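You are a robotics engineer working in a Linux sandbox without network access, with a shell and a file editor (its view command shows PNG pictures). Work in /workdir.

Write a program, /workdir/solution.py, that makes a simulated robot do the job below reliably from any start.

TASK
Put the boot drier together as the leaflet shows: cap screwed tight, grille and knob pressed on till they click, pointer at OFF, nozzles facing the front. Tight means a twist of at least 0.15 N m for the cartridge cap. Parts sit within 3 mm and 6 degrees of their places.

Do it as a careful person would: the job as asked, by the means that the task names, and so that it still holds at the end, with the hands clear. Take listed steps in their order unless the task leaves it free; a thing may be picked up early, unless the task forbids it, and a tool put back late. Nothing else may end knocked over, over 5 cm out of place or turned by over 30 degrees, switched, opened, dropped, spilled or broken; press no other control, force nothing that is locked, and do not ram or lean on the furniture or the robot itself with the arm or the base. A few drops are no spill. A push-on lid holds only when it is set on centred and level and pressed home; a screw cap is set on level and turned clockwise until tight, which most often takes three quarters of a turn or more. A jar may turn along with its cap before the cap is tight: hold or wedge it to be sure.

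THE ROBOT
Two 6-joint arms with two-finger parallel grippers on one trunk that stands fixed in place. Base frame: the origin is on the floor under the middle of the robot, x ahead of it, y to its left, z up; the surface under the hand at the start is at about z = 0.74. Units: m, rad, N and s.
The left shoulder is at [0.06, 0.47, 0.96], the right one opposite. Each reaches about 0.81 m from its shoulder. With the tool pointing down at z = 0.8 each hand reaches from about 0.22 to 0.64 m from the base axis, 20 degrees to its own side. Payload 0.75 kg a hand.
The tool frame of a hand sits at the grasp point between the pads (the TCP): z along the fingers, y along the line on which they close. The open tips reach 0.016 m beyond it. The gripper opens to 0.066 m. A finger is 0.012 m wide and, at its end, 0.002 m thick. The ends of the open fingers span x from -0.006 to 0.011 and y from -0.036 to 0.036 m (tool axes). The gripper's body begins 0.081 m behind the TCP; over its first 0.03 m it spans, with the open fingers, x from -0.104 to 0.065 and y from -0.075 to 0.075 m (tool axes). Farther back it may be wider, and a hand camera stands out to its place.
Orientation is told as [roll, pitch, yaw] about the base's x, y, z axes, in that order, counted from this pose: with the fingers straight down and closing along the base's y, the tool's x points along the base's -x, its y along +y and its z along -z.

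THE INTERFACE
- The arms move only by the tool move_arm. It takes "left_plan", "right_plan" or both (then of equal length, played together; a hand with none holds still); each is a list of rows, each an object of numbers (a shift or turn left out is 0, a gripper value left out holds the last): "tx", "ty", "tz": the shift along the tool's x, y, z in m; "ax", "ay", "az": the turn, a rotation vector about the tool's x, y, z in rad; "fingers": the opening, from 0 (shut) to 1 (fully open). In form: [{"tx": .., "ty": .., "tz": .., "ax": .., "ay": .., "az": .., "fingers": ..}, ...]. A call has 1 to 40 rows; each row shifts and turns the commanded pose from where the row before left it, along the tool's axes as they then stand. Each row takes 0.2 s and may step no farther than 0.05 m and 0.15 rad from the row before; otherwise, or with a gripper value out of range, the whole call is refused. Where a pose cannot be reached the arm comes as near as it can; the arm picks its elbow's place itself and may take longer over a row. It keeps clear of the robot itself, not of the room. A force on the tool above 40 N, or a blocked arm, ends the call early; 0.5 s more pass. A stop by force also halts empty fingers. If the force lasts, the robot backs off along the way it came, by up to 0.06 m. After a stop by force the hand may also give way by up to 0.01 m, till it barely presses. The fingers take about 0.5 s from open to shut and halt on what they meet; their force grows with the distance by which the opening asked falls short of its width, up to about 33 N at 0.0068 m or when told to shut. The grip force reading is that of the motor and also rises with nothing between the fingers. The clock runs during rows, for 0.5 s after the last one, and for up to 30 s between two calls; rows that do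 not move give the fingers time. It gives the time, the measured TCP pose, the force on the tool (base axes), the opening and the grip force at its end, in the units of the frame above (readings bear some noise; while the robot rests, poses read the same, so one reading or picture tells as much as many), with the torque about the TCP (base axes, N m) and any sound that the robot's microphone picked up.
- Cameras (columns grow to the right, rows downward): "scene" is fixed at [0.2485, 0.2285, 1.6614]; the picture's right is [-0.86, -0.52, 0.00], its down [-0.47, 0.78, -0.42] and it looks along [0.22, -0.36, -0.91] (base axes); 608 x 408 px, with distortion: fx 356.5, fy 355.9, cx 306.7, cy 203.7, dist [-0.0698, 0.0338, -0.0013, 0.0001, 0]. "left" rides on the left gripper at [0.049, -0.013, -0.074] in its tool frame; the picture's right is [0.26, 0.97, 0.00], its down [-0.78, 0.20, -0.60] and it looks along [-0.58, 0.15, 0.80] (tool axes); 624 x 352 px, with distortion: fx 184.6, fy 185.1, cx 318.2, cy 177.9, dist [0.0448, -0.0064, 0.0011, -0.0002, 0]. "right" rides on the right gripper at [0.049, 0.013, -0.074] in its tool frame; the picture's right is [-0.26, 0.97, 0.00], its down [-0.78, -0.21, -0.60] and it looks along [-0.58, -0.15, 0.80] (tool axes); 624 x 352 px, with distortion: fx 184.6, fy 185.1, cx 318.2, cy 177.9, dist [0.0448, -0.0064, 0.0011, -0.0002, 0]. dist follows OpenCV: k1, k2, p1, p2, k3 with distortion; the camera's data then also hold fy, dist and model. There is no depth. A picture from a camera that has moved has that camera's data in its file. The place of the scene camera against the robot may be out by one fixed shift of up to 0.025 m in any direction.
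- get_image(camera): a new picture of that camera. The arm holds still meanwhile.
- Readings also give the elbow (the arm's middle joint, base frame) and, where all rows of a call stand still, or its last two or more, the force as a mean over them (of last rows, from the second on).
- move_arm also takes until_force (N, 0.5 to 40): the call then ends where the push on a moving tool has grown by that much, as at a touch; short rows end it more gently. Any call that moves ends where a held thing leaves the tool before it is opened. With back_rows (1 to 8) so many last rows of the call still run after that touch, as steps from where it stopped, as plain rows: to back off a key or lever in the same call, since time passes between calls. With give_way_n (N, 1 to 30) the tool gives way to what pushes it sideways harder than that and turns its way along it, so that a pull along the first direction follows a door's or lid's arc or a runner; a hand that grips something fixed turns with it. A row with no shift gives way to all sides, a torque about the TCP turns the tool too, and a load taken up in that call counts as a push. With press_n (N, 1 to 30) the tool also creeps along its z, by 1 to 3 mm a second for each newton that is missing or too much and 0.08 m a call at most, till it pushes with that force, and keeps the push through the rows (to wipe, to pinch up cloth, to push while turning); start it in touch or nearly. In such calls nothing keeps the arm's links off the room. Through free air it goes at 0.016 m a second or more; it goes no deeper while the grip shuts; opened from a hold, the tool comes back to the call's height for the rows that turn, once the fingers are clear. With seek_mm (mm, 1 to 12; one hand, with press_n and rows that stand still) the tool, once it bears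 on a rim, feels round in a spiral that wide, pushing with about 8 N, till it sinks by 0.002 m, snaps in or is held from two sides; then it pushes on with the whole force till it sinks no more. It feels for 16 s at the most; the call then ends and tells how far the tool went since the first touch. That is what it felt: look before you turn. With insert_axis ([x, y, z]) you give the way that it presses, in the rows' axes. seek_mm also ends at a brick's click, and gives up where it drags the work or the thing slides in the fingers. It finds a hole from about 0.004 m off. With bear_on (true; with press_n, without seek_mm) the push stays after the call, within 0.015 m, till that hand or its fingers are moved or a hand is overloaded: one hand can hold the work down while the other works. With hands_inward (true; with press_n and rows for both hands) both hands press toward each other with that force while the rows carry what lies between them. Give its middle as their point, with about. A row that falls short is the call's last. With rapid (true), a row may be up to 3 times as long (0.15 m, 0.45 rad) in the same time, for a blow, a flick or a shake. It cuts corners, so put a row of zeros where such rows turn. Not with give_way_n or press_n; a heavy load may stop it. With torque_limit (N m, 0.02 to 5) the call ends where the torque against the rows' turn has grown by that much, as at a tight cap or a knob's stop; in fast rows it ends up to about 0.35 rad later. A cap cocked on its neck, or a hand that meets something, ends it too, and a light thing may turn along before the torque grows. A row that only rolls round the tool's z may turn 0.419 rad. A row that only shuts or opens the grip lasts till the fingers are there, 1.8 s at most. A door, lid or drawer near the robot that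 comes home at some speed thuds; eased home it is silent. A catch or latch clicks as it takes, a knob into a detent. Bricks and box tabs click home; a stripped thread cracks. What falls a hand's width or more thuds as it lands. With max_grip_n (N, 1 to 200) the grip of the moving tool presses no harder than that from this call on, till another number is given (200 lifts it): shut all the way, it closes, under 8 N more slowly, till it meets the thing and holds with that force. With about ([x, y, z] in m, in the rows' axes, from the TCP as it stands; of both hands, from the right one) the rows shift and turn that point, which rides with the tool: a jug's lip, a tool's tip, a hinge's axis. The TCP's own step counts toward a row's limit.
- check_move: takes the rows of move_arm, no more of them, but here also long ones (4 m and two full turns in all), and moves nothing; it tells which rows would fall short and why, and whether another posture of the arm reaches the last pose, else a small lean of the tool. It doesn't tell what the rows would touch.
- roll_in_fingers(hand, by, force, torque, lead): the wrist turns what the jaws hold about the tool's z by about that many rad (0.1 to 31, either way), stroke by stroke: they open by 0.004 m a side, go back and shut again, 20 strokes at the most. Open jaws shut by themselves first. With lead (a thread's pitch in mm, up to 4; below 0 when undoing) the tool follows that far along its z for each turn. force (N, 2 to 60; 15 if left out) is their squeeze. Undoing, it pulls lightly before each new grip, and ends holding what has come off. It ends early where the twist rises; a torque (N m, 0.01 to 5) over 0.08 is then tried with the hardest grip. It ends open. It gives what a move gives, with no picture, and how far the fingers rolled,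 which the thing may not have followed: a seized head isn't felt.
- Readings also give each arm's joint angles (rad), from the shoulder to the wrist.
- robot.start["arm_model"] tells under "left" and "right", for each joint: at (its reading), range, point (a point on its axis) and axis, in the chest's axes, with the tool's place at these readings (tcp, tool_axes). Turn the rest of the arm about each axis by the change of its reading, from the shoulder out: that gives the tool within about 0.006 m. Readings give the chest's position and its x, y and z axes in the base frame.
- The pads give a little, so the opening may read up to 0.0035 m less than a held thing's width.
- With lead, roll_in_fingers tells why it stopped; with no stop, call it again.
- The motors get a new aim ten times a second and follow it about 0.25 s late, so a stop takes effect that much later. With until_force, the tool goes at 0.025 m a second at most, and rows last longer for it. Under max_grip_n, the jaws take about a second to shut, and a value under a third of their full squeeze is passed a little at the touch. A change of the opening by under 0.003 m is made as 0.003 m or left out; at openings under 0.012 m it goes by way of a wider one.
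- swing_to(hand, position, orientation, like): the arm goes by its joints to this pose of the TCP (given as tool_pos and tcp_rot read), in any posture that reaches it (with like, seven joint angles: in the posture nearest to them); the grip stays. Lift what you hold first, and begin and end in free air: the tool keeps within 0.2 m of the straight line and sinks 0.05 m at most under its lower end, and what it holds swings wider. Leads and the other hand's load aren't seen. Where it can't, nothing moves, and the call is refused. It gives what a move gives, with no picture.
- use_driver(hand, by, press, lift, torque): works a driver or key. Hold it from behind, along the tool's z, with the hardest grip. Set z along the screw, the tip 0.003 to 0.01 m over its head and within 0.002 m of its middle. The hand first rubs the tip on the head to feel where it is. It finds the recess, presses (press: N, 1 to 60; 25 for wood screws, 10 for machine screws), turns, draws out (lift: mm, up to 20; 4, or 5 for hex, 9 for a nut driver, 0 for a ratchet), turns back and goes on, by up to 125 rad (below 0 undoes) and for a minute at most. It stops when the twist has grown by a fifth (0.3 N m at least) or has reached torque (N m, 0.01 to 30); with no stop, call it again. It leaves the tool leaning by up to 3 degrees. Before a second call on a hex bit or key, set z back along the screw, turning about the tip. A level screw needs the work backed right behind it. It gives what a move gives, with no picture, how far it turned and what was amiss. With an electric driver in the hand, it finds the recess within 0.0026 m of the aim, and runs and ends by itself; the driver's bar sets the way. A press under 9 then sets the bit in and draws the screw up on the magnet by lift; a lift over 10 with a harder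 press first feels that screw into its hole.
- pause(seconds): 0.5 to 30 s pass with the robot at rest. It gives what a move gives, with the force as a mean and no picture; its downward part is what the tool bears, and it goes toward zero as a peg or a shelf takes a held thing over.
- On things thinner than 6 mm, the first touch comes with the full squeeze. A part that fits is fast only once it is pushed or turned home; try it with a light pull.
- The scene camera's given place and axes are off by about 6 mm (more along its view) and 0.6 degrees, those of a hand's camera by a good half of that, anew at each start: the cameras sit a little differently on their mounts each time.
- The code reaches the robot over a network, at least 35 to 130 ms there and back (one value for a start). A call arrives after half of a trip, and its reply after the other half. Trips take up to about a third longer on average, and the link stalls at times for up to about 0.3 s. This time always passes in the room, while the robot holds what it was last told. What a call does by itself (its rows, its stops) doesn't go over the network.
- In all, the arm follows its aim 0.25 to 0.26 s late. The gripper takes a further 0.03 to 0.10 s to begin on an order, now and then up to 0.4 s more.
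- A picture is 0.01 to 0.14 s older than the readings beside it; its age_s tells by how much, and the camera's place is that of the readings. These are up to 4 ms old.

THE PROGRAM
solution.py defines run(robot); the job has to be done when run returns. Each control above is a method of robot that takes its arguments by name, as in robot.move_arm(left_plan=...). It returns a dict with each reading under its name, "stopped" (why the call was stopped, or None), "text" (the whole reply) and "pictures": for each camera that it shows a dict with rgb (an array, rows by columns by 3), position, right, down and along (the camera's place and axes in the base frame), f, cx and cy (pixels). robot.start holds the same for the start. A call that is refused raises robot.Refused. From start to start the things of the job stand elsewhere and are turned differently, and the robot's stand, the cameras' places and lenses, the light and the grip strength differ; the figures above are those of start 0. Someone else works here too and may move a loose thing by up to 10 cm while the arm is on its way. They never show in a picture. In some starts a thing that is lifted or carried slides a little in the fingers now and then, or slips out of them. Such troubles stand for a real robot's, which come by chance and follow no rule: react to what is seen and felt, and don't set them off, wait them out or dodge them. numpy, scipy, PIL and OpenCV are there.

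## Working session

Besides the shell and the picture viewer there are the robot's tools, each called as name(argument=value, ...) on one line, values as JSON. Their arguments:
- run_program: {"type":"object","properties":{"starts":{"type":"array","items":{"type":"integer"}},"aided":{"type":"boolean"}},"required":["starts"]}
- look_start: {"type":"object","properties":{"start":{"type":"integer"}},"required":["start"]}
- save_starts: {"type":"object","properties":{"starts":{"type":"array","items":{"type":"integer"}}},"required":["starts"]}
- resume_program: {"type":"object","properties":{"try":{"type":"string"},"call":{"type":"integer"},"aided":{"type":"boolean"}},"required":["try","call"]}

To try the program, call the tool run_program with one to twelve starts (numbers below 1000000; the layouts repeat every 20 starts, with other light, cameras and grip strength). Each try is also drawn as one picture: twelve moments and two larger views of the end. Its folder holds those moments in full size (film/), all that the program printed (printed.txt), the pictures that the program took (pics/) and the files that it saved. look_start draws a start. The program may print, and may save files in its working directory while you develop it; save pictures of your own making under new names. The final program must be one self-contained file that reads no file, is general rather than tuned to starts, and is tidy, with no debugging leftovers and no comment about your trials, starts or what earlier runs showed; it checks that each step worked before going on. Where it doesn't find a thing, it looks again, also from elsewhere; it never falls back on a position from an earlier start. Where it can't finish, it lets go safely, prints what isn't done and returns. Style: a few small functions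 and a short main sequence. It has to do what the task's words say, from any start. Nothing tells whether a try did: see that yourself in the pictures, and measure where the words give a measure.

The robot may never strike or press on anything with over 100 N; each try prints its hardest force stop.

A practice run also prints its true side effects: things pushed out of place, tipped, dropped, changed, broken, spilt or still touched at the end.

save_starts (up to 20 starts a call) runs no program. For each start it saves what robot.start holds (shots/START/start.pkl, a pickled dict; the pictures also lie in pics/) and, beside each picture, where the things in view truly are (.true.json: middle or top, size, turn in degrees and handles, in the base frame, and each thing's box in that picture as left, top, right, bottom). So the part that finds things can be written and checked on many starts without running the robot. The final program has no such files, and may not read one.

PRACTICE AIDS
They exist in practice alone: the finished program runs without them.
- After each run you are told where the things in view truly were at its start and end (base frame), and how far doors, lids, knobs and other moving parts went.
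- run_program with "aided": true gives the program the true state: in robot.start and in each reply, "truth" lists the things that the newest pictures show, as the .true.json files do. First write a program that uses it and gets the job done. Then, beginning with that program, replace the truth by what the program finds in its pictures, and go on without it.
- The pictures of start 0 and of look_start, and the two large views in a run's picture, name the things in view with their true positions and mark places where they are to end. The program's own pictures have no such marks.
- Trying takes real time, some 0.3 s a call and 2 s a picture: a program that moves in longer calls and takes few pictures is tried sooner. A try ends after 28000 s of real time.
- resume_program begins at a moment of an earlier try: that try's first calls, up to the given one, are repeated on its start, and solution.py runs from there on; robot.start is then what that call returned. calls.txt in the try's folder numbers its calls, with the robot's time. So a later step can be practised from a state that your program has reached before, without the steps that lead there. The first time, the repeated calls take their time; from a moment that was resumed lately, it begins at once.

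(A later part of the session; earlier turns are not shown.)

```bash
cd /workdir && cat src/g_plan.py
```

```text
# ---------------------------------------------------------------- planning

TIP = np.array([2.0, 0, 13]) * MM  # where the fingers pinch, in the tool frame
LEANS = np.array([0, 8, -8, 15, -15, 22, -22, 28, -28, 35, -35, 42, 50]) * DEG  # positive: the camera's side is low
REACH = 0.582  # of the wrist from the shoulder, on the way
STANDOFF = 70 * MM
STROKE = 180 * DEG  # of the wrist, in screwing
STAND = np.array([0.187, 0.842])  # x and z within which the robot keeps its hands off its own stand
NO_POINTS = np.zeros((0, 3))


def cloud(*cuts, layers=12):
    """Points on a solid that is given by its cuts (z, x0, x1, y0, y1), in layers so many mm apart."""
    points = []
    for a, b in zip(cuts, cuts[1:]):
        for z, x0, x1, y0, y1 in np.linspace(a, b, int(abs(b[0] - a[0]) / layers) + 2):
            layer = lattice(*(np.linspace(u, v, int((v - u) / 12) + 2) for u, v in ((x0, x1), (y0, y1))), [z])
            points.append(layer[np.isin(layer[:, 0], (x0, x1)) | np.isin(layer[:, 1], (y0, y1)) | (z == cuts[0][0])])
    return np.concatenate(points) * MM


FINGER = np.concatenate([cloud((16.7, -2.5, 7, 0, 3), (-28, -19, 22, 4.5, 21), layers=4),
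                         cloud((-28, -19, 22, 4.5, 21), (-42, -24, 27, 5.5, 25), (-53, -27, 27, 7, 26),
                               (-77, -20, 17, 7, 28))])
BODY = np.concatenate([
    cloud((-77, -26, 13, -75, 75), (-106, -26, 13, -75, 75)),
    cloud((-94, -92, -80, -22, 22), (-118, -104, -26, -22, 22), (-140, -80, -60, -22, 22)),
    cloud((-71, 48, 58, -24, 24), (-84, 14, 66, -24, 24), (-96, 14, 58, -24, 24)),
    cloud((-115, -28, 22, -20, 20), (-150, -32, 32, -32, 32), (-215, -36, 36, -36, 36))])


def gaps(points, blocks):
    """Each point's distance to the nearest of the boxes."""
    frames, halves = blocks
    middle = points.mean(0)
    near = norm(np.maximum(np.abs(frames[:, :3] @ np.r_[middle, 1]) - halves, 0)) < norm(points - middle).max() + 0.04
    beyond = np.abs(frames[near, :3, :3] @ points.T + frames[near, :3, 3:]) - halves[near, :, None]
    distance = np.sqrt((np.maximum(beyond, 0) ** 2).sum(1)) + np.minimum(beyond.max(1), 0)
    return distance.min(0, initial=0.04)


def room(arm, q, blocks, opening, load=NO_POINTS):
    """How far the hand with its forearm, and the fingers with their load, are from the boxes."""
    T, finger = arm.tool(q), FINGER + [0, opening / 2, 0]
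    fingers = np.concatenate([finger, finger * [1, -1, 1]])
    forearm = np.linspace(apply(T, -UP * HAND), apply(arm.mount, elbow_at(q)), 10)
    stand = (apply(arm.shoulder @ forward(q), np.concatenate([fingers, BODY]))[:, ::2] - STAND).max(1).min()
    return (min(gaps(apply(T, BODY), blocks).min(), gaps(forearm, (blocks[0], blocks[1] + 0.035)).min()),
            min(gaps(apply(T, np.concatenate([fingers, load])), blocks).min(), stand))


def strain(q):
    """How awkward a posture is."""
    if q[2] < 0.6 or q[4] < 0.35 or abs(q[3]) > 1.4 or (q < LIMITS[0] + 0.08).any() or (q > LIMITS[1] - 0.08).any():
        return np.inf
    return 0.6 * max(0.0, (0.95 - q[2]) / 0.35) ** 2 + max(0.0, 0.8 - q[4]) + 0.3 * max(0.0, abs(q[5]) - 2)


def on_drier(T):
    return upright(T) and T[2, 3] > TOP / 4


def backed(T, distance=STANDOFF):
    return T @ pose(-UP * distance)


def lifted(q, rise):
    """The posture with the hand higher, drawn in as far as the arm's reach needs."""
    T = forward(q)
    wrist = T[:3, 3] - HAND * T[:3, 2]
    z = min(wrist[2] + rise, 0.45)
    reach = np.clip(norm(wrist) - 0.1 * rise, REACH, REACH + 0.01)
    share = min(1.0, np.sqrt(reach ** 2 - z ** 2) / norm(wrist[:2]))
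    return inverse(pose(np.r_[wrist[:2] * share, z] - wrist) @ T)


def route(arm, start, end, blocks, opening, load=NO_POINTS):
    """A path between two postures that keeps clear of the boxes, or None."""
    def corners(q):
        return apply(arm.tool(q), np.array([[0, 0, 0.015], [-0.1, 0, -0.1], [0.06, 0, -0.08]]))

    def clear(qa, qb):
        for q in between(qa, qb, 15 * MM, 0.1):
            needed = np.min([gap + 0.1 * norm(corners(q) - at).max() for gap, at in ends], 0).clip(None, 20 * MM)
            if q[4] < 0.2 or (room(arm, q, blocks, opening, load) < needed).any():
                return False
        return True

    def vias(q):
        found = [(0, q)]
        for rise in (0.03, 0.06, 0.1, 0.15, 0.2, 0.25, 0.3):
            if clear(q, lifted(q, rise)):
                found.append((rise, lifted(q, rise)))
        return found

    ends = [(np.minimum(gap, 0.5 * gap) - 3 * MM, corners(q)) for q in (start, end)
            for gap in [np.array(room(arm, q, blocks, opening, load))]]
    if clear(start, end):
        return [end]
    pairs = sorted(itertools.product(vias(start), vias(end)), key=lambda pair: pair[0][0] + pair[1][0])
    for (_, up), (_, down) in pairs:
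        if clear(up, down):
            return [up, down, end]
    for (_, up), (_, down) in pairs[::-1][:8]:
        middle = (up + down) / 2 * [1, 0, 0, 0, 0, 1] + [0, -0.4, 1.6, 0, 1.9, 0]
        if clear(up, middle) and clear(middle, down):
            return [up, middle, down, end]


class Grip:
    """A way to hold a part that rests so and is to rest so after: the tool's pose in its frame, and the opening."""

    def __init__(self, angle, width, place, cost, lean, spare, rest=np.eye(4), after=np.eye(4)):
        aside, ahead, height = place
        self.width, self.lean, self.open = width, lean, min(width + spare, WIDE)
        self.pinch = flat(0, 0, angle * DEG) @ pose((aside, ahead, height + 4 * MM * np.sin(abs(lean)) * rest[2, 2]))
        self.pose = self.pinch @ pose(R=rot(1, -lean) @ DOWN) @ pose(-TIP)
        self.tilts = np.arccos(np.clip(-(rest @ self.pose)[2, 2], -1, 1)), abs(abs(lean) - np.arccos(after[2, 2]))
        lever = np.cross((rest @ self.pinch)[:3, 3], (rest @ self.pinch)[:3, 1])[2]
        self.cost = cost + np.square(self.tilts) @ [2.3, 1] + (lever / 0.03) ** 2 + 1.5 * (spare < 10 * MM)
        self.desc = 'angle %d w %.0f h %.0f aside %.0f ahead %.0f lean %.0f open %.0f' % (angle, width / MM, height / MM, aside / MM, ahead / MM, lean / DEG, self.open / MM)  #D


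def level(T):
    """Whether a tool at T comes from above, with its jaws level."""
    return abs(T[2, 1]) < 0.2 and T[2, 2] < -0.4


def grips_for(part, rest, after):
    """All ways to hold the part that rests so and is to rest so after, the plainest first."""
    itself, leans = boxes(block(np.eye(4), part.size)), LEANS if upright(rest) else span(150 * DEG, 10 * DEG)
    grips = [Grip(angle + flip, width * MM, np.multiply(place, MM), cost, lean, spare * MM, rest, after)
             for angle, width, place, cost in part.grips for flip in (0, 180) for lean in leans for spare in (16, 8)]
    return sorted((grip for grip in grips if level(rest @ grip.pose) and max(grip.tilts) < 62 * DEG
                   and gaps(apply(grip.pose, BODY), itself).min() > 6 * MM), key=lambda grip: grip.cost)


class Carry:
    """One move of a part: which arm, how it holds it, and the part's pose at the end."""

    def __init__(self, cost=np.inf, part=None, arm=None, grip=None, goal=None):
        self.cost, self.part, self.arm, self.grip, self.goal = cost, part, arm, grip, goal


class Planner:
    """Finds ways to move one part among the others, from where it is or from start, to rest as in after."""

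    def __init__(self, arms, scene, part, *ignored, start=None, after=np.eye(4)):
        self.arms, self.scene, self.part, self.after = arms, scene, part, after
        self.start, self.blocks, self.known = part.pose if start is None else start, scene.blocks(part, *ignored), {}
        self.grips = grips_for(part, np.eye(4) if upright(self.start) else lying(part.shape, self.start[:3, :3]), after)

    def rate(self, arm, T, opening, rise, taking=False):
        """How awkward it is to leave the part with the tool at T, or to take it, which needs more room."""
        key = arm.hand, opening, rise, taking, np.rint(T * 1e5).astype(int).tobytes()
            poses = [backed(T, gap) for gap in np.linspace(0, STANDOFF, 5)] + [raised(T, rise)]
            postures = [arm.joints(P) for P in poses]
            cost, tight = max(map(strain, postures)), 0
            for q in postures:
                if cost < np.inf:
                    body, fingers = np.array(room(arm, q, self.blocks, opening)) / MM
                    cost = cost if body > 5 and fingers > (-3 if taking else -1) else np.inf
                    tight = max(tight, 1 - body / 30, 2 - body / 10, taking * max(0.7 - fingers / 8, 1 - fingers / 3))
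            self.known[key] = cost + 2 * tight ** 2

    def taking(self, arm, grip, start):
        T = start @ grip.pose
        failures = sum(hand == arm.hand and norm(untwist(inv(tried) @ T) * [5, 5, 5, 1, 1, 1]) < 0.12
                       for hand, tried in self.part.failed)
        return self.rate(arm, T, grip.open, 20 * MM, taking=True) + 2 * failures

    def leaving(self, arm, grip, goal):
        """The cost of the best of the turns at which the part looks the same, and its pose."""
        screwing = self.part.fastening == "screw" and on_drier(goal)
        if screwing and grip.lean:
            return np.inf, goal
        turns = ROUND if self.part.shape is KNOB and not upright(goal) else self.part.turns
        rated, opening, rise = [(np.inf, goal)], grip.width + 8 * MM, self.part.depth + 25 * MM
        for T in (goal @ flat(0, 0, 2 * np.pi * k / turns) for k in range(turns)):
            if level(T @ grip.pose):
                rated.append((max(self.rate(arm, T @ flat(0, 0, turn) @ grip.pose, opening, rise)
                                  for turn in span(STROKE / 2 * screwing, STROKE / 4)), T))
        return min(rated, key=lambda pair: pair[0])

    def pressing(self):
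        """The arm and the grip with which shut fingertips get over the part's middle most upright."""
        grips = [Grip(angle, 0, (0, 0, self.part.size[2] + 8 * MM), 0, lean, 0)
                 for angle in range(0, 360, 15) for lean in LEANS]
        return min(itertools.product(self.arms, grips), key=lambda pair: 3 * pair[1].cost + self.rate(
            pair[0], self.start @ pair[1].pose, WIDE, 30 * MM))

    def passable(self, arm, grip, start, goal):
        ends = (raised(start, 20 * MM), raised(goal, self.part.depth + 25 * MM))
        return route(arm, *(arm.joints(T @ grip.pose) for T in ends), self.blocks,
                     grip.width, apply(inv(grip.pose), self.part.corners))

    def direct(self, start, goal, most=np.inf, choices=None):
        """The best single carry from start to goal that costs less than most."""
        best = Carry(most)
        for grip, arm in choices or itertools.product(self.grips, self.arms):
            cost = grip.cost + (self.taking(arm, grip, start) if grip.cost < best.cost else 0)
            if cost < best.cost:
                more, T = self.leaving(arm, grip, goal)
                if cost + more < best.cost and self.passable(arm, grip, start, T):
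                    best = Carry(cost + more, self.part, arm, grip, T)
        return best if best.arm else Carry()

    def free_spots(self, shun=()):
        """Free places of the bench, the roomiest first, away from the points to shun."""
        points = lattice(span(0.28, 0.02), span(0.2, 0.02), [0.0])
        free = np.minimum(self.scene.elbow_room(points, self.part), -apply(inv(self.scene.leaflet), points)[:, 1])
        free[self.scene.behind_front(points) < 15 * MM] = 0
        for point in shun:
            free[norm(points[:, :2] - point) < 0.16] = 0
        for _ in range(12):
            spot = points[free.argmax()]
            free[norm(points - spot) < 0.05] = 0
            yield pose(spot)

    def free_poses(self, shun=()):
        """Poses in which the part fits on the free places."""
        yaws = np.arange(0, 360 / (self.part.turns if upright(self.after) else 1), 22.5) * DEG
        for spot, yaw in itertools.product(self.free_spots(shun), yaws):
            T = spot @ flat(0, 0, yaw) @ self.after
            corners = apply(T, self.part.corners).clip((-1, -1, 20 * MM))
            if gaps(corners, self.blocks).min() > 12 * MM and self.scene.behind_front(corners).min() > -10 * MM:
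                yield T

    def best_few(self, rate):
        """The cheapest pairs of a grip and an arm by that rating, with their costs; some for each arm."""
        few = []
        for arm in self.arms:
            rated = sorted(((grip.cost + rate(arm, grip), grip, arm) for grip in self.grips), key=lambda r: r[0])
            few += [r for r in rated[:16] if r[0] < np.inf]
        return sorted(few, key=lambda r: r[0])

    def pickups(self):
        return self.best_few(lambda arm, grip: self.taking(arm, grip, self.start))

    def ends(self, goal):
        """The best ways to take the part where it is, and to leave it at the goal."""
        return self.pickups(), self.best_few(lambda arm, grip: self.leaving(arm, grip, goal)[0])

    def asides(self, shun=()):
        """The carries to free places away from the points to shun, the best first."""
        firsts = [(grip, arm) for _, grip, arm in self.pickups()]
        carries = [self.direct(self.start, T, np.inf, firsts) for T in self.free_poses(shun) if firsts]
        return sorted((carry for carry in carries if carry.arm), key=lambda carry: carry.cost)

    def stopover(self, goal, most=np.inf):
        """The first of two carries to the goal by way of a free place, if both cost less than most."""
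        best = Carry(most)
        firsts, seconds = ([(grip, arm) for _, grip, arm in few] for few in self.ends(goal))
        for T in self.free_poses() if firsts and seconds else []:
            second = self.direct(T, goal, best.cost, seconds)
            first = self.direct(self.start, T, best.cost - second.cost, firsts) if second.arm else Carry()
            if first.arm:
                best = Carry(first.cost + second.cost, self.part, first.arm, first.grip, first.goal)
        return best if best.arm else Carry()


def cheapest(carries):
    return min(carries, key=lambda carry: carry.cost, default=Carry())


def making_room(arms, scene, part, place):
    """The best move for one of the loose parts that keep the hand from this part or from its place."""
    def cost_without(others):
        pairs = itertools.product(*Planner(arms, scene, part, *others).ends(place))
        return min((a[0] + b[0] + 3 * (a[2] is not b[2]) for a, b in pairs), default=99)

    ends = np.array([part.pose[:2, 3], place[:2, 3]])
    near = [other for other in scene.loose(part) if norm(ends - other.pose[:2, 3]).min() < 0.15]
    least = cost_without(near)
    for other in list(near):
        if cost_without(set(near) - {other}) < least + 1:
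            near.remove(other)
    return cheapest(carry for other in near for carry in Planner(arms, scene, other).asides(ends))


def righting(arms, scene, part):
    """The best move for a fallen part: a quarter turn up, else to a better start, else a neighbour out of the way."""
    def moves(start, rise):
        return [carry for rest in part.rests if abs(rest[2, 2] - round(start[2, 2]) - rise) < 0.15
                for carry in Planner(arms, scene, part, start=start, after=rest).asides()[:60]]

    for rise in (1, 0):
        for carry in moves(part.pose, rise):
            if upright(carry.goal) or moves(carry.goal, 1):
                return carry
    middle = part.middle(part.pose)[:2]
    near = [other for other in scene.loose(part) if upright(other.pose) and norm(other.pose[:2, 3] - middle) < 0.15]
    return cheapest(carry for other in near for carry in Planner(arms, scene, other).asides([middle]))


def next_carry(arms, scene, parts):
    """The best next move for one of these like parts: to its place, to a better start, or making room."""
    for part in parts:
        if not upright(part.pose):
            return righting(arms, scene, part)
    places = [scene.drier @ part.place for part in parts]
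    options = list(itertools.product([Planner(arms, scene, part) for part in parts], places))
    best = cheapest(planner.direct(planner.start, goal) for planner, goal in options)
    for planner, goal in options:
        if best.cost > 2.5:
            best = cheapest([best, planner.stopover(goal, best.cost - 0.5)])
    for part, place in zip(parts, places):
        if best.cost > 5:
            best = cheapest([best, making_room(arms, scene, part, place)])
    return best
```

```bash
cd /workdir && cat src/h_find.py
```

```text
# ---------------------------------------------------------------- finding the drier

LOOSE = [20 * MM] * 3 + [0.1] * 3


def facing(x, y, yaw, lean, height=0.24):
    """A tool pose at that height from which the point x, y of the bench is in good view.

    At yaw 0 the camera looks to the back; angles are in degrees.
    """
    R = rot(2, (90 + yaw) * DEG) @ rot(1, -lean * DEG) @ DOWN
    return pose(np.array([x, y, 0]) + R[:, 2] * height / R[2, 2], R)


def search_drier(view, around, reach, turn):
    """The drier's best fit within so much of a pose; None if it is not in view."""
    guesses = [around @ flat(0, 0, yaw) for yaw in span(turn, 4 * DEG)]
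    shifts = lattice(span(reach, 5 * MM), span(reach, 5 * MM), span(15 * MM, 15 * MM))
    likely = likely_poses([view], BASE, guesses, shifts, keep=6, blur=2.5, cull=reach < 0.06)
    fit = best_fit(view, BASE, likely, LOOSE, reaches=(8, 6, 4, 3, 2, 2))
    return fit if fit.score > 0.5 and fit.count > 120 else None


def first_sight(arm):
    """Looks for the drier ahead of the robot, and moves the arm's frame onto it."""
    for x, y, turn in ((0.42, 0, 12), (0.34, 0, 12), (0.5, 0, 24), (0.42, 0.12, 44), (0.42, -0.12, 44)):
        ahead = flat(x, y, -90 * DEG)
        arm.follow([arm.joints(ahead @ facing(-0.13 * arm.side, -0.01, -10 * arm.side, 5, 0.33))])
        picture = arm.picture()
        fit = search_drier(arm.view(picture), ahead, 0.13, turn * DEG)
        if fit:
            camera = inv(fit.pose) @ arm.view(picture).camera
            arm.mount = inv(flat(*fit.pose[:2, 3], yaw_of(fit.pose))) @ arm.mount
            return picture, (arm.q, camera, fit.weight)
    raise Trouble("the drier's base is not to be seen")


def tour(arm):
    """Calibrates the arm on the drier while it takes pictures of its side of the bench."""
    picture, sighting = first_sight(arm)
    shots, sightings = [(picture, arm.q)], [sighting]
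    arm.calibrate(sightings)
    for x, y, yaw, lean in ((0.1, -0.1, 0, -5), (0.2, -0.05, 40, 0), (0.2, 0.03, 90, 5), (0.03, 0.13, 55, 18),
                            (0.18, 0.14, 0, 8), (0.15, 0.02, -60, -10)):
        T = facing(-x * arm.side, y, -yaw * arm.side, lean)
        q = lifted(arm.joints(T), 0)
        arm.follow([q])
        shots.append((arm.picture(), arm.q))
        view = arm.view(*shots[-1])
        fit = search_drier(view, np.eye(4), 0.04, 4 * DEG)
        if fit:
            sightings.append((arm.q, inv(fit.pose) @ view.camera, fit.weight))
            arm.calibrate(sightings)
    sightings = []
    for picture, q in shots:
        view = arm.view(picture, q)
        fit = Fit(view, BASE, np.eye(4), LOOSE, reaches=(5, 3, 2, 2))
        if fit.score > 0.6 and fit.count > 120:
            sightings.append((q, inv(fit.pose) @ view.camera, fit.weight))
    arm.calibrate(sightings)
    bench = lattice(span(0.3, 0.01), span(0.15, 0.01), [0])
    views = [arm.view(*shot) for shot in shots]
    arm.wood = np.median(np.concatenate([view.lookup(view.hue(), bench[view.sees(bench, DECK)]) for view in views]), 0)
    return [arm.view(*shot) for shot in shots]


# ---------------------------------------------------------------- finding the parts

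CELL = 4 * MM
LAYER = 10 * MM
AREA = span(0.4, CELL), np.arange(-0.24, 0.3, CELL)


def surest(finds):
    return max(finds, key=lambda find: find[0], default=(0, None))


def best_views(views, shape, T, screens, count):
    """The views that show most of the shape at T."""
    points = apply(T, shape.a[::max(1, len(shape.a) // 40)])
    worth = [view.sees(points, screens).mean() / norm(points.mean(0) - view.camera[:3, 3]) for view in views]
    return [views[k] for k in np.argsort(worth)[::-1][:count] if worth[k] > 0]


def agreement(views, shape, T, slack, screens, pivot=np.eye(4), reaches=(3, 2, 2)):
    """How well the shape at T fits the views, from 0 to 1, and its pose by all of them."""
    fits = [Fit(view, shape, T, slack, screens, reaches, pivot) for view in views]
    worth = np.array([fit.score * fit.count for fit in fits])
    step = worth @ [untwist(inv(T) @ fit.pose) for fit in fits] / (worth.sum() + 1e-9) if fits else np.zeros(6)
    return worth.sum() / (sum(fit.count for fit in fits) + 8), T @ twist(step)


def find_leaflet(views, scene):
    """The leaflet's pose; without a good fit, it is taken to stand right behind the drier."""
    screens, middle = scene.screens(), flat(0, 0.19)
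    views = best_views(views, LEAFLET, middle, screens, 6)
    likely = likely_poses(views, LEAFLET, [middle @ flat(0, 0, yaw) for yaw in span(9 * DEG, 3 * DEG)],
                          lattice(span(0.2, 8 * MM), span(0.08, 6 * MM), [0]), screens, blur=3, cull=False)
    score, T = surest(agreement(views, LEAFLET, T, [6 * MM, 6 * MM, MM, 0.003, 0.003, 0.03], screens) for T in likely)
    LOG('leaflet %.2f' % score, T[:2, 3] * 1000)  #D
    return T if score > 0.36 else flat(0, 0.13)


def colour_space(views, scene):
    """For every cell above the bench, how grey, green and orange it looks from all sides."""
    cells = lattice(*AREA, np.arange(17) * LAYER).astype(np.float32)
    total, count = 0, 0.3
    for view in views:
        behind = view.shows(apply(inv(view.camera), apply(scene.drier, DECK)))
        vivid = view.colour_maps().max(2, initial=0, where=[False, True, True])
        weight = view.clear() * np.maximum(1 - behind, vivid)
        image = np.dstack([view.colour_maps() * weight[..., None], weight])
        seen = in_batches(lambda some: view.lookup(image, some), cells, 20000)
        total, count = total + seen[:, :3], count + seen[:, 3:]
    return (total / count).reshape(len(AREA[0]), len(AREA[1]), -1, 3)


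def coloured_like(space, part, rest):
    """For every place on the bench: how well the part, resting so, matches the colours, and at which turn."""
    body, ways = apply(rest, part.shape.samples(48)), circle(1, 0, n=16)
    half = np.abs(body).max(0) + 12 * MM
    rim = np.clip(ways * half * 1.25, -half, half)
    points, weights = np.r_[body, rim], np.r_[np.full(len(body), 0.6 / len(body)), np.full(len(rim), -0.4 / len(rim))]
    padded = np.pad(space[..., part.colour], [(40, 40), (40, 40), (0, 0)])
    yaws, (nx, ny) = part.yaws(rest), space.shape[:2]
    merit = np.zeros((len(yaws), nx, ny), np.float32)
    for layer, yaw in zip(merit, yaws):
        for (i, j, k), weight in zip(np.rint(points @ rot(2, yaw).T / [CELL, CELL, LAYER]).astype(int), weights):
            layer += weight * padded[40 + i:40 + i + nx, 40 + j:40 + j + ny, np.clip(k, 0, space.shape[2] - 1)]
    return merit.max(0).ravel(), yaws[merit.argmax(0)].ravel()


def match(views, part, T, rest, screens):
    """How well the part, resting so near T, fits the views, and its pose; it may be aslant, but not sunk in."""
    lowest = part.middle(T)[2] - (4 if on_drier(T) else 8) * MM
    for _ in range(2 * (on_drier(T) or not upright(T))):
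        _, T = agreement(views, part.shape, T, [4 * MM] * 3 + [0.1] * 3, screens, inv(rest), (6, 4, 3, 2))
    score, T = agreement(views, part.shape, T, [2 * MM, 2 * MM, MM, 0.005, 0.005, 0.1], screens, inv(rest))
    return score * (part.middle(T)[2] > lowest and apply(T, part.shape.triangles)[..., 2].min() > -7 * MM), T


def find_on_bench(views, space, scene, part, rest):
    """How sure it is that the part rests so on a free piece of the bench, and its likeliest pose there."""
    places, screens = lattice(*AREA, [0]), scene.screens(part)
    merit, yaws = coloured_like(space, part, rest)
    merit[scene.elbow_room(places, part) < part.size.min() / 2 - 4 * MM] = -1
    long = np.abs(apply(rest, part.corners)[:, :2]).max() > 0.07
    turns = lattice(span(6 * DEG, 2 * DEG), [0, np.pi]).sum(1) if long else part.yaws(rest)
    best = 0, None
    for _ in range(8):
        k = merit.argmax()
        if 0.4 + merit[k] > max(0.5, best[0] + 0.35):
            guesses = [flat(*places[k, :2], yaws[k] + turn) @ rest for turn in turns]
            near = best_views(views, part.shape, guesses[0], screens, 4)
            for T in likely_poses(near, part.shape, guesses, lattice(*[span(12 * MM, 2 * MM)] * 2, [0]), screens, keep=2):
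                score, T = match(near, part, T, rest, screens)
                best = surest([best, (score * min(1, 0.4 + merit[k]) * (1 if abs(T[0, 3]) < 0.34 else 0.7), T)])
        merit[norm(places - places[k]) < 25 * MM] = -1
    return best


def colour_at(views, colour, places, screens):
    """How much each place shows that colour in the views that see it, from -1 to 1."""
    seen = np.array([view.sees(places, screens) for view in views])
    likeness = [view.lookup(cv2.blur(view.colour_maps()[..., colour], (5, 5)), places) for view in views]
    return (seen * likeness).sum(0) / np.maximum(seen.sum(0), 1)


def find_among(views, scene, part, guesses, shifts, rest=np.eye(4)):
    """How sure it is that the part is at one of the guesses, shifted in one of these ways, and its pose."""
    screens, crown = scene.screens(part), part.middle(guesses[0]) + UP * 0.7 * part.middle(rest)[2]
    shifts = shifts[colour_at(views, part.colour, crown + shifts, screens) > 0]
    if not len(shifts):
        return 0, None
    amid = np.median(shifts, 0)
    guesses = [pose(amid) @ T for T in guesses]
    near = best_views(views, part.shape, guesses[0], screens, 4)
    likely = likely_poses(near, part.shape, guesses, shifts - amid, keep=8, blur=2.5, cull=False)
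    return surest(match(near, part, T, rest, screens) for T in likely)


def find_fallen(views, space, scene, part):
    """Finds of a lost part as it may have fallen: into its place, or any way up on whatever is near."""
    home, spots = scene.drier @ part.place, lattice(*[span(0.17, 4 * MM)] * 2, [0]) + part.lost_at * [1, 1, 0]
    spots = spots[(norm((spots - part.lost_at)[:, :2]) < 0.17) & (apply(inv(scene.leaflet), spots)[:, 1] < -10 * MM)]
    spots[:, 2] = scene.ground(spots)
    sunk = lattice(*[span(6 * MM, 2 * MM)] * 2, np.arange(0, part.depth + 3 * MM, 2 * MM))
    finds = [find_among(views, scene, part, [home], sunk)] if norm((home[:3, 3] - part.lost_at)[:2]) < 0.1 else []
    for rest in part.rests:
        guesses = [flat(0, 0, yaw) @ rest for yaw in part.yaws(rest)[::1 + (part.shape is DUCT)]]
        score, T = surest([find_among(views, scene, part, guesses, spots, rest),
                           find_on_bench(views, space, scene, part, rest)])
        doubtful = rest[2, 2] < -0.9 and score < 0.72  # a plain underside is easily matched
        finds.append((0 if doubtful else 0.9 * score, T))
    return finds


def best_way_up(views, scene, part, T, finds):
    """Of the finds at the place of T, the pose that accounts for the most edges."""
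    def evidence(other):
        fits = [Fit(view, part.shape, other, [2 * MM] * 3 + [0.02] * 3, screens, (3, 2, 2)) for view in near]
        LOG('    way up', (other[:3, 2] * 100).round(), [(round(fit.score, 2), fit.count) for fit in fits])  #D
        return sum(fit.count * (fit.score - 0.4) for fit in fits)

    screens = scene.screens(part)
    near = best_views(views, part.shape, T, screens, 4)
    return max((other for score, other in finds if score and norm(part.middle(other) - part.middle(T)) < 15 * MM),
               key=evidence)


def find_missing(views, scene):
    """Looks in the views for all parts whose place is not known. The fewer the views, the surer it must be."""
    space, needed = colour_space(views, scene), max(0.47, 0.7 - 0.03 * len(views))
    for part in sorted(scene.parts, key=lambda part: -part.size.prod()):
        if part.pose is None:
            finds = [find_on_bench(views, space, scene, part, np.eye(4))]
            if part.lost_at is not None and (finds[0][0] < needed or part.lost_at[2] > 5 * MM):
                finds += find_fallen(views, space, scene, part)
            score, T = surest(finds)
            if score > needed:
                part.pose, part.lost_at = best_way_up(views, scene, part, T, finds), None
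            T = T if part.pose is None else part.pose  #D
            LOG('  find', part.name, '%.2f' % score, T is not None and np.r_[part.middle(T) * 1000, T[:3, 2] * 100].round(), (np.array([f[0] for f in finds]) * 100).astype(int), pic=T is not None and len(finds) > 1 and (views[-1], part, T, 'find'))  #D
```

```bash
cd /workdir && cat src/i_job.py; cat dbg.py
```

```text
# ---------------------------------------------------------------- getting about and looking

def travel(arm, scene, q):
    """Takes the hand, and what it holds, to the posture q by a clear way."""
    load = apply(arm.held, arm.part.corners) if arm.part else NO_POINTS
    path = route(arm, arm.q, q, scene.blocks(arm.part), arm.opening, load)
    insist(arm, arm.follow(path) if path else "there is no clear way")


def insist(arm, stopped):
    """Makes sure that a move went through and that the hand still holds its part."""
    if arm.part and arm.opening < max(arm.grip.width - 5 * MM, 1.5 * MM):
        part, arm.part = arm.part, None
        part.pose = arm.tool() @ arm.held
        part.lose()
        raise Trouble("the " + part.name + " is not in the fingers")
    if stopped:
        raise Trouble("the " + arm.hand + " hand stopped: " + stopped)


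def resting(arm):
    return np.array([-0.25 * arm.side, -0.55, 1.75, 0, 1.85, -0.25 * arm.side])


def make_way(arms, scene, busy=None):
    for arm in arms:
        if arm is not busy and np.abs(arm.q - resting(arm)).max() > 0.15:
            travel(arm, scene, resting(arm))


def look_at(arms, scene, point, yaw):
    """A view of a point of the bench from about that direction; None if no hand gets there."""
    blocks = scene.blocks()
    for height, turn, lean, arm in itertools.product((0.17, 0.22, 0.28), (0, 30, -30, 55, -55), (0, 15, -15, 30),
                                                     sorted(arms, key=lambda arm: arm.side * point[0])):
        q = arm.joints(facing(*point[:2], yaw + turn, lean, height))
        if strain(q) < 1 and min(room(arm, q, blocks, WIDE)) > 25 * MM and route(arm, arm.q, q, blocks, arm.opening):
            try:
                make_way(arms, scene, arm)
                travel(arm, scene, q)
                arm.jaws(WIDE)
                return arm.look()
            except Trouble as trouble:
                print("Looking from elsewhere:", trouble)
                return None


def search(arms, scene, views):
    """Looks for the parts whose place is not known: where they were last, then all over the bench."""
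    last = [part.lost_at * [1, 1, 0] for part in scene.parts if part.lost_at is not None]
    everywhere = lattice(span(0.22, 0.22), (-0.11, 0.11), [0])
    for point in last + sorted(everywhere, key=lambda point: sum(norm(point - at) for at in last)):
        if all(part.pose is not None for part in scene.parts):
            return
        new = [view for view in (look_at(arms, scene, point, yaw) for yaw in (0, 80, -80)) if view]
        views = views[-12:] + new
        [SEARCH(view, arms, scene) for view in new]  #D
        if new:
            find_missing(views, scene)


def survey(arms, scene):
    """Calibrates both arms and finds the leaflet and the parts."""
    views = []
    for arm in arms:
        arm.follow([resting(arm)])
    for arm in arms:
        views += tour(arm)
        arm.follow([resting(arm)])
    front = np.mean([apply(arm.mount @ inv(arm.shoulder), [0.165, 0, BENCH]) for arm in arms], 0)
    scene.stand = flat(*front[:2], np.arctan2(*(arms[1].mount - arms[0].mount)[1::-1, 3]))
    scene.leaflet = find_leaflet(views, scene)
    find_missing(views, scene)
    search(arms, scene, views)
    scene.mark_area()


def sight_part(view, scene, part, reach):
    """Corrects the part's pose by a close view; it is lost if the view doesn't show it there."""
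    screens, middle = scene.screens(part), pose(np.r_[part.middle(part.pose)[:2], part.pose[2, 3]])
    turns = span(0 if part.turns == ROUND and upright(part.pose) else 8 * DEG, 4 * DEG)
    guesses = likely_poses([view], part.shape, [middle @ flat(0, 0, turn) @ inv(middle) @ part.pose for turn in turns],
                           lattice(span(reach, MM), span(reach, MM), [0]), screens, blur=1.2)
    tilt = 0.005 if upright(part.pose) and not on_drier(part.pose) else 0.03
    fit = best_fit(view, part.shape, guesses, [0.01, 0.01, MM, tilt, tilt, 0.2 if len(turns) > 1 else 1e-3], screens,
                   pivot=inv(part.pose) @ middle)
    LOG('   sight %.2f %d' % (fit.score, fit.count), fm(inv(part.pose) @ fit.pose), pic=(view, part, fit.pose, 'sight'))  #D
    if fit.count > 25:
        if fit.score < 0.45:
            part.lose()
            raise Trouble("the " + part.name + " is no longer where it was")
        part.pose = fit.pose


def sight_load(view, arm):
    """Corrects where the part sits in the fingers."""
    shape, T, pinch = arm.part.shape, arm.tool() @ arm.held, arm.grip.pinch
    spin = 0.15 if shape is KNOB else 0.02
    fit = Fit(view, shape, T, [1.5 * MM, 2 * MM, MM, 0.015, 0.015, spin], pivot=pinch, reaches=(6, 4, 3, 2, 2))
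    tipped = [T @ pinch @ pose(R=rot(1, angle)) @ inv(pinch) for angle in span(20 * DEG, 5 * DEG)]
    slides = lattice(span(12 * MM, 1.5 * MM), [0], span(12 * MM, 1.5 * MM)) @ (T @ pinch)[:3, :3].T
    slid = best_fit(view, shape, likely_poses([view], shape, tipped, slides), [4 * MM, MM, 4 * MM, 0.02, 0.1, spin],
                    pivot=pinch)
    LOG('   held %.2f %d' % (fit.score, fit.count), fm(inv(T @ pinch) @ fit.pose @ pinch), 'slid %.2f %d' % (slid.score, slid.count), fm(inv(T @ pinch) @ slid.pose @ pinch), '!SLID' * (slid.score > fit.score + 0.06), pic=(view, arm.part, fit.pose, 'held'))  #D
    arm.held = inv(arm.tool()) @ (slid if slid.score > fit.score + 0.06 else fit).pose


def sight_drier(view, scene, part, T):
    """The drier's pose by a close view, most exact at the place of the part, which is now at T."""
    about, shape = pose(part.place[:3, 3] + UP * part.depth), scene.assembly()
    screens = np.concatenate([apply(T, part.shape.triangles), scene.screens(part, fitted=False)])
    guesses = likely_poses([view], shape, [scene.drier], lattice(*[span(4 * MM, MM)] * 3), screens, blur=1.0)
    fit = best_fit(view, shape, [scene.drier] + guesses, [2 * MM] * 3 + [0.008] * 3, screens, pivot=about)
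    LOG('   drier %.2f %d' % (fit.score, fit.count), fm(inv(scene.drier @ about) @ fit.pose @ about))  #D
    if fit.score < 0.5 and fit.count > 60:
        guesses = [scene.drier @ flat(0, 0, yaw) for yaw in span(12 * DEG, 2 * DEG)]
        likely = likely_poses([view], shape, guesses, lattice(span(0.1, 3 * MM), span(0.1, 3 * MM), [0]), screens)
        moved = best_fit(view, shape, likely, [0.01, 0.01, 2 * MM, 0.008, 0.008, 0.1], screens, pivot=about)
        LOG('   !drier moved? %.2f %d' % (moved.score, moved.count), fm(inv(scene.drier) @ moved.pose))  #D
        if moved.score > fit.score + 0.15:
            fit = moved
            scene.move_drier(flat(*fit.pose[:2, 3], yaw_of(fit.pose)))
    return fit.pose


def offset_from_place(view, scene, part, place):
    """Finds a part near a place on the drier; gives its shifts and turns from that place."""
    home = sight_drier(view, scene, part, part.pose) @ place
    screens, shifts = scene.screens(part), lattice(*[span(6 * MM, 1.5 * MM)] * 2, span(part.depth + 2 * MM, 2 * MM))
    spin = 0.1 if part.turns < ROUND else 1e-3
    fit = Fit(view, part.shape, home, [MM] * 3 + [0.015, 0.015, spin], screens)
    other = best_fit(view, part.shape, likely_poses([view], part.shape, [home], shifts, screens) + [home],
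                     [4 * MM] * 3 + [0.1, 0.1, spin], screens, reaches=(6, 4, 3, 2, 2))
    LOG('   after %.2f %d' % (fit.score, fit.count), fm(inv(home) @ fit.pose), 'other %.2f %d' % (other.score, other.count), fm(inv(home) @ other.pose), pic=(view, part, fit.pose, 'after'))  #D
    fit = other if other.score > fit.score + 0.1 else fit
    part.pose = fit.pose
    return untwist(inv(home) @ fit.pose) if fit.score > 0.45 and fit.count > 30 else np.full(6, np.inf)


def in_place(arm, scene, part, high=0.0, turn=5 * DEG):
    """Whether the part is in its place, or that high above it; in doubt it looks again from farther off."""
    for again in (False, True):
        if again:
            arm.line(backed(arm.tool(), 25 * MM))
        off = offset_from_place(arm.look(), scene, part, raised(part.place, high))
        if norm(off[:2]) < 3 * MM and off[2] < 2.5 * MM and norm(off[3:5]) < 4.5 * DEG and abs(off[5]) < turn:
            return True
    return False


# ---------------------------------------------------------------- handling a part

def take(arm, scene, part, grip):
    """Closes in on the part in short steps, looking before each, then grips and lifts it."""
    arm.jaws(grip.open)
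    travel(arm, scene, arm.joints(backed(part.pose @ grip.pose)))
    for gap, reach in ((52, 12), (34, 4), (16, 4), (0, 4)):
        sight_part(arm.look(), scene, part, reach * MM)
        T = backed(part.pose @ grip.pose, gap * MM)
        insist(arm, arm.line(T) if gap else arm.settle(T, backed(T, 10 * MM), (2.5 * MM, 2 * MM), TIP))
        LOG('   at', gap, arm.miss(T) * 1000)  #D
    if norm(arm.miss(T, TIP)) > 6 * MM:
        raise Trouble("the hand doesn't get to the " + part.name)
    arm.jaws(0)
    LOG('   shut %.1f of %.1f' % (arm.opening / MM, grip.width / MM))  #D
    if not arm.holds(grip):
        arm.jaws(grip.open)
        part.lose()
        raise Trouble("the fingers missed the " + part.name)
    pinch = apply(inv(part.pose @ grip.pinch), apply(arm.tool(), TIP))
    centred = pose((part.pose @ grip.pinch)[:3, 1] * pinch[1]) @ part.pose
    arm.part, arm.grip, arm.held = part, grip, inv(arm.tool()) @ centred
    insist(arm, arm.line(raised(arm.tool(), 20 * MM + part.depth * on_drier(part.pose))))


def draw_back(arm):
    """Opens the fingers a little and draws them back."""
    arm.jaws(arm.grip.width + 12 * MM)
    arm.line(backed(arm.tool()))


def let_go(arm):
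    arm.part.pose, arm.part = arm.tool() @ arm.held, None
    draw_back(arm)


def height(arm, seat):
    """How far the part's foot is above where it would be with the tool at seat."""
    return arm.miss(seat, arm.held[:3, 3])[2]


def lower(arm, seat):
    """Lowers the part till it bears on something."""
    if height(arm, seat) > 7 * MM:
        arm.line(raised(seat, 4 * MM), 4 * MM, touching=True)
    arm.push(4, 4)
    LOG('   lower %.1f' % (height(arm, seat) / MM), arm.reply[arm.hand + '_wrist_force'])  #D
    insist(arm, None)


def set_down(arm, scene, goal):
    """Stands the part on the bench."""
    part = arm.part
    travel(arm, scene, arm.joints(raised(goal, 25 * MM) @ inv(arm.held)))
    sight_load(arm.look(), arm)
    T = goal @ inv(arm.held)
    insist(arm, arm.settle(raised(T, 7 * MM), raised(T, 17 * MM), (4 * MM, 3 * MM)))
    lower(arm, T)
    let_go(arm)
    part.pose = flat(*part.pose[:2, 3], yaw_of(part.pose @ inv(goal)), goal[2, 3]) @ pose(R=goal[:3, :3])
    sight_part(arm.look(), scene, part, 12 * MM)


def sight_seat(arm, scene):
    """The tool's pose with the held part home in its place, by a new look at both."""
    view, part = arm.look(), arm.part
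    sight_load(view, arm)
    return sight_drier(view, scene, part, arm.tool() @ arm.held) @ part.place @ inv(arm.held)


def insert(arm, scene):
    """Brings the part over its place and feels it in; gives the tool's pose with the part home."""
    part = arm.part
    clear = part.depth + (23 if part.fastening == "screw" else 11) * MM
    travel(arm, scene, arm.joints(raised(scene.drier @ part.place, clear + 14 * MM) @ inv(arm.held)))
    seat = sight_seat(arm, scene)
    for _ in range(4):
        insist(arm, arm.line(raised(seat, clear)))
        seat = sight_seat(arm, scene)
        rim = raised(seat, part.depth)
        insist(arm, arm.settle(raised(rim, 3 * MM), raised(rim, 12 * MM), (0.8 * MM, 4 * MM), arm.held[:3, 3]))
        arm.line(raised(rim, -6 * MM), 3 * MM, touching=True, until_force=22)
        LOG('   dip', arm.miss(rim, arm.held[:3, 3]) * 1000, arm.reply[arm.hand + '_wrist_force'])  #D
        if height(arm, rim) > -2.5 * MM:
            arm.push(8, seek_mm=4)
            LOG('   seek', arm.miss(rim, arm.held[:3, 3]) * 1000)  #D
        insist(arm, None)
        if height(arm, rim) < -2.5 * MM:
            if not part.fastening:
                lower(arm, seat)
            if part.fastening or height(arm, seat) < part.depth / 2:
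                return seat
    raise Trouble("the " + part.name + " doesn't go in")


# ---------------------------------------------------------------- fastening

TWIST = 0.25  # N m; the cap is tight from 0.15 on


def press(arm, forces):
    """Presses down harder each time till something clicks."""
    for force in forces:
        if not arm.clicked:
            arm.push(force, 6)
            LOG('   press', force, arm.tool()[:3, 3] * 1000, arm.reply[arm.hand + '_wrist_force'], arm.clicked)  #D
    arm.push(2)


def straighten(arm, scene):
    """Turns the held part, loose in its place, till it points the right way."""
    for _ in range(3):
        home, now = sight_seat(arm, scene) @ arm.held, arm.tool() @ arm.held
        askew = yaw_of(inv(home) @ now)
        LOG('   askew %.1f' % (askew / DEG), fm(inv(home) @ now))  #D
        if abs(askew) < 1.5 * DEG or arm.clicked:
            return
        arm.nudge(now @ flat(0, 0, -askew) @ inv(arm.held))


def press_on_top(arms, scene, part):
    """Presses the loose part with shut fingertips on its middle; gives the arm that did it."""
    arm, grip = Planner(arms, scene, part).pressing()
    LOG('   on top', arm.hand, grip.desc)  #D
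    make_way(arms, scene, arm)
    travel(arm, scene, arm.joints(backed(part.pose @ grip.pose, 50 * MM)))
    if not in_place(arm, scene, part, high=2 * MM, turn=(2 if part.turns == 1 else 4) * DEG):
        raise Trouble("the " + part.name + " doesn't sit right for pressing")
    T, arm.clicked = part.pose @ grip.pose, False
    arm.jaws(0)
    insist(arm, arm.settle(T, raised(T, 10 * MM), (1.2 * MM, 3 * MM), TIP))
    LOG('   from', arm.tool()[:3, 3] * 1000)  #D
    press(arm, (14, 22, 30))
    if not arm.clicked:
        arm.line(raised(arm.tool(), -16 * MM), 3 * MM, touching=True)
        LOG('   shove', arm.tool()[:3, 3] * 1000, arm.reply[arm.hand + '_wrist_force'], arm.clicked)  #D
    arm.line(backed(T))
    arm.jaws(WIDE)
    return arm


def click_home(arms, arm, scene):
    """Presses the part on till it clicks: in the grip as hard as that holds, then from above."""
    part = arm.part
    for forces in ([6], [12]) if part.shape is KNOB else ([14, 22, 30],):
        if not arm.clicked:
            straighten(arm, scene)
            press(arm, forces)
    let_go(arm)
    if not arm.clicked:
        part.pose = scene.drier @ part.place
        arm = press_on_top(arms, scene, part)
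    if not arm.clicked:
        in_place(arm, scene, part)
        raise Trouble("the " + part.name + " doesn't click")
    return arm


def stroke(arm, scene, part, angle):
    """Takes a new hold on the cap, looking for it if the last hold failed, and turns it clockwise."""
    for _ in range(3):
        if not arm.holds(arm.grip):
            draw_back(arm)
            part.pose = sight_drier(arm.look(), scene, part, part.pose) @ part.place
        start = part.pose @ flat(0, 0, angle / 2) @ arm.grip.pose
        arm.jaws(arm.grip.width + 14 * MM)
        arm.follow([arm.joints(raised(start, 10 * MM))])
        arm.settle(start, raised(start, 10 * MM), (1.5 * MM, 3.5 * MM))
        arm.jaws(0)
        if arm.holds(arm.grip):
            return arm.roll(angle, TWIST if angle > 0 else 4 * TWIST)
    raise Trouble("the fingers don't get hold of the " + part.name)


def screw_tight(arm, scene, seat):
    """Turns the cap till it stands up to the twist in two holds; a cap that doesn't get down is undone."""
    part, arm.part = arm.part, None
    part.pose, part.amiss = seat @ arm.held, True
    turned, stops = arm.roll(STROKE / 2, TWIST) if seat[2, 2] < -np.cos(2.5 * DEG) else (0, 0)
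    for _ in range(9):
        if stops < 2:
            turn, stopped = stroke(arm, scene, part, 0.4 if stops else STROKE)
            turned, stops = turned + turn, (stops + 1) * stopped
    draw_back(arm)
    if not (in_place(arm, scene, part) and stops == 2):
        for _ in range(min(int(turned / STROKE) + 2, 5)):
            stroke(arm, scene, part, -STROKE)
        draw_back(arm)
        in_place(arm, scene, part)
        part.amiss = False
        raise Trouble("the " + part.name + " doesn't screw down")
    part.amiss = False


def fit_part(arms, arm, scene):
    """Puts the held part in its place, fastens it, and checks it."""
    part, arm.clicked = arm.part, False
    seat = insert(arm, scene)
    if part.fastening == "screw":
        screw_tight(arm, scene, seat)
    elif part.fastening == "click":
        part.amiss = not in_place(click_home(arms, arm, scene), scene, part, turn=6 * DEG)
    else:
        let_go(arm)
        if not in_place(arm, scene, part):
            raise Trouble("the " + part.name + " is not in its place")
    part.pose, part.fitted = scene.drier @ part.place, True


# ---------------------------------------------------------------- the job

def put_aside(arm, scene):
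    """Stands the held part on a free place of the bench."""
    insist(arm, arm.line(raised(arm.tool(), arm.part.depth + 20 * MM)))
    planner, here = Planner([arm], scene, arm.part), arm.tool() @ arm.held
    for spot in planner.free_poses():
        cost, goal = planner.leaving(arm, arm.grip, spot)
        if cost < 3 and planner.passable(arm, arm.grip, raised(here, -20 * MM), goal):
            return set_down(arm, scene, goal)


def free_hand(arm, scene):
    """Puts down what the hand holds, and draws it back from what it is near."""
    if arm.part:
        with contextlib.suppress(Trouble):
            put_aside(arm, scene)
    if arm.part:
        arm.push(4)
        let_go(arm)
    if min(room(arm, arm.q, scene.blocks(), arm.opening)) < 20 * MM:
        arm.jaws(arm.opening + 6 * MM)
        arm.line(backed(arm.tool(), 50 * MM))


def carry_out(arms, scene, carry, twins):
    """Takes a part, and fits it or stands it on the bench."""
    arm, part, attempt = carry.arm, carry.part, carry.part.pose @ carry.grip.pose
    LOG(part.name, arm.hand, carry.grip.desc, 'cost %.1f' % carry.cost, 'to', np.r_[carry.goal[:3, 3] * 1000, yaw_of(carry.goal) / DEG])  #D
    part.failed.append((arm.hand, attempt))
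    fallen = not upright(part.pose)
    make_way(arms, scene, arm)
    take(arm, scene, part, carry.grip)
    if on_drier(carry.goal):
        twin = min(twins, key=lambda twin: norm(apply(scene.drier, twin.place[:3, 3]) - carry.goal[:3, 3]))
        twin.place, part.place = part.place, inv(scene.drier) @ carry.goal
        fit_part(arms, arm, scene)
    else:
        set_down(arm, scene, carry.goal)
    part.failed.pop()
    if fallen:
        part.lose()


def assemble(arms, scene, name):
    """Fits the parts of that name; after a mishap it frees the hands, looks for what is lost, and goes on."""
    for _ in range(12):
        parts = [part for part in scene.parts if part.name == name and not (part.fitted or part.amiss)]
        if not parts:
            return
        if any(part.pose is None for part in parts):
            search(arms, scene, [])
        if any(part.pose is None for part in parts):
            raise Trouble("the " + name + " is not to be found")
        SNAP(arms, scene)  #D
        carry = next_carry(arms, scene, parts)
        if not carry.arm:
            scene.mark_area()
            carry = next_carry(arms, scene, parts)
        if not carry.arm:
            raise Trouble("there is no way to get the " + name + " to its place")
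        try:
            carry_out(arms, scene, carry, parts)
        except Trouble as trouble:
            print("Trying again:", trouble)
            SNAP(arms, scene)  #D
            for arm in arms:
                free_hand(arm, scene)
            search(arms, scene, [])
    raise Trouble("the " + name + " could not be fitted")


def withdraw(arm, scene):
    """Leaves the hand empty and clear of everything."""
    for _ in range(3):
        with contextlib.suppress(Trouble):
            free_hand(arm, scene)
            return make_way([arm], scene)


def run(robot):
    robot = Spy(robot)  #D
    arms, scene = [Arm(robot, hand) for hand in ("left", "right")], Scene()
    try:
        survey(arms, scene)
        for name in dict.fromkeys(part.name for part in scene.parts):
            assemble(arms, scene, name)
    except Trouble as trouble:
        print("Stopped:", trouble)
    finally:  #D
        DUMP(arms, scene)  #D
    for arm in arms:
        withdraw(arm, scene)
    undone = [part.name for part in scene.parts if not part.fitted or part.amiss]
    print("Not done: " + ", ".join(undone) if undone else "The boot drier is put together.")
import pickle,time
CALLS=[0];PICS=[];TEXT=[];TRUE={};T0=time.time()
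np.set_printoptions(precision=1,suppress=True,linewidth=170)
def fm(T):x=untwist(T);return np.r_[x[:3]*1000,x[3:]/DEG].round(1)
def LOG(*a,pic=None):
    if pic:
        v,p,T,tag=pic;PICS.append(dict(tag=tag,name=p.name,pic=v.picture,cam=v.camera,fingers=v.fingers,T=T,call=CALLS[0]));a+=('#%d'%(len(PICS)-1),)
    TEXT.append('%3d '%CALLS[0]+' '.join(map(str,a)))
def DUMP(arms,scene):
    open('log.txt','w').write('\n'.join(TEXT)+'\n')
    st=[{k:v for k,v in a.__dict__.items() if k in('mount','offsets','tweak','eye','wood','hand','shoulder')} for a in arms]
    pickle.dump(PICS,open('log.pkl','wb'));pickle.dump((st,scene.drier,scene.leaflet,scene.stand,START),open('state.pkl','wb'))
    pickle.dump(SNAPS,open('snap.pkl','wb'))
    print('calls',CALLS[0],'real %.0f s'%(time.time()-T0),'cpu %.0f'%time.process_time(),'MB',__import__('resource').getrusage(0).ru_maxrss//1024)
START=[];SNAPS={}
def SNAP(arms,scene):
    A=[{k:v for k,v in a.__dict__.items() if k not in('robot','reply','part','grip')} for a in arms]
    for a,d in zip(arms,A):d['part']=a.part and scene.parts.index(a.part);d['gripd']=a.grip and dict(a.grip.__dict__)
    SNAPS[CALLS[0]]=pickle.loads(pickle.dumps(dict(arms=A,scene={k:v for k,v in scene.__dict__.items() if k!='parts'},parts=[{k:getattr(p,k) for k in('pose','place','fitted','lost_at','failed')} for p in scene.parts])))
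_print=print
def print(*a):_print(*a);TEXT.append('%3d >>> '%CALLS[0]+' '.join(map(str,a)))
class Spy:
    def __init__(s,r):s.r=r;s.start=r.start;s.Refused=r.Refused
    def __getattr__(s,n):
        def f(**kw):
            r=getattr(s.r,n)(**kw);CALLS[0]+=1
            if n!='get_image':
                x=[l for l in r['text'].split('\n') if 'out of reach' in l or not l.startswith(('t:','left','right','chest','stops so far'))]
                if x:LOG('      [%s]'%n,' / '.join(x)[:300])
            return r
        return f
VIEWS=[]
def SEARCH(v,arms,scene):
    SNAP(arms,scene);VIEWS.append(dict(call=CALLS[0],pic=v.picture,cam=v.camera,fingers=v.fingers,wood=v.wood));pickle.dump(VIEWS,open('views.pkl','wb'))
```

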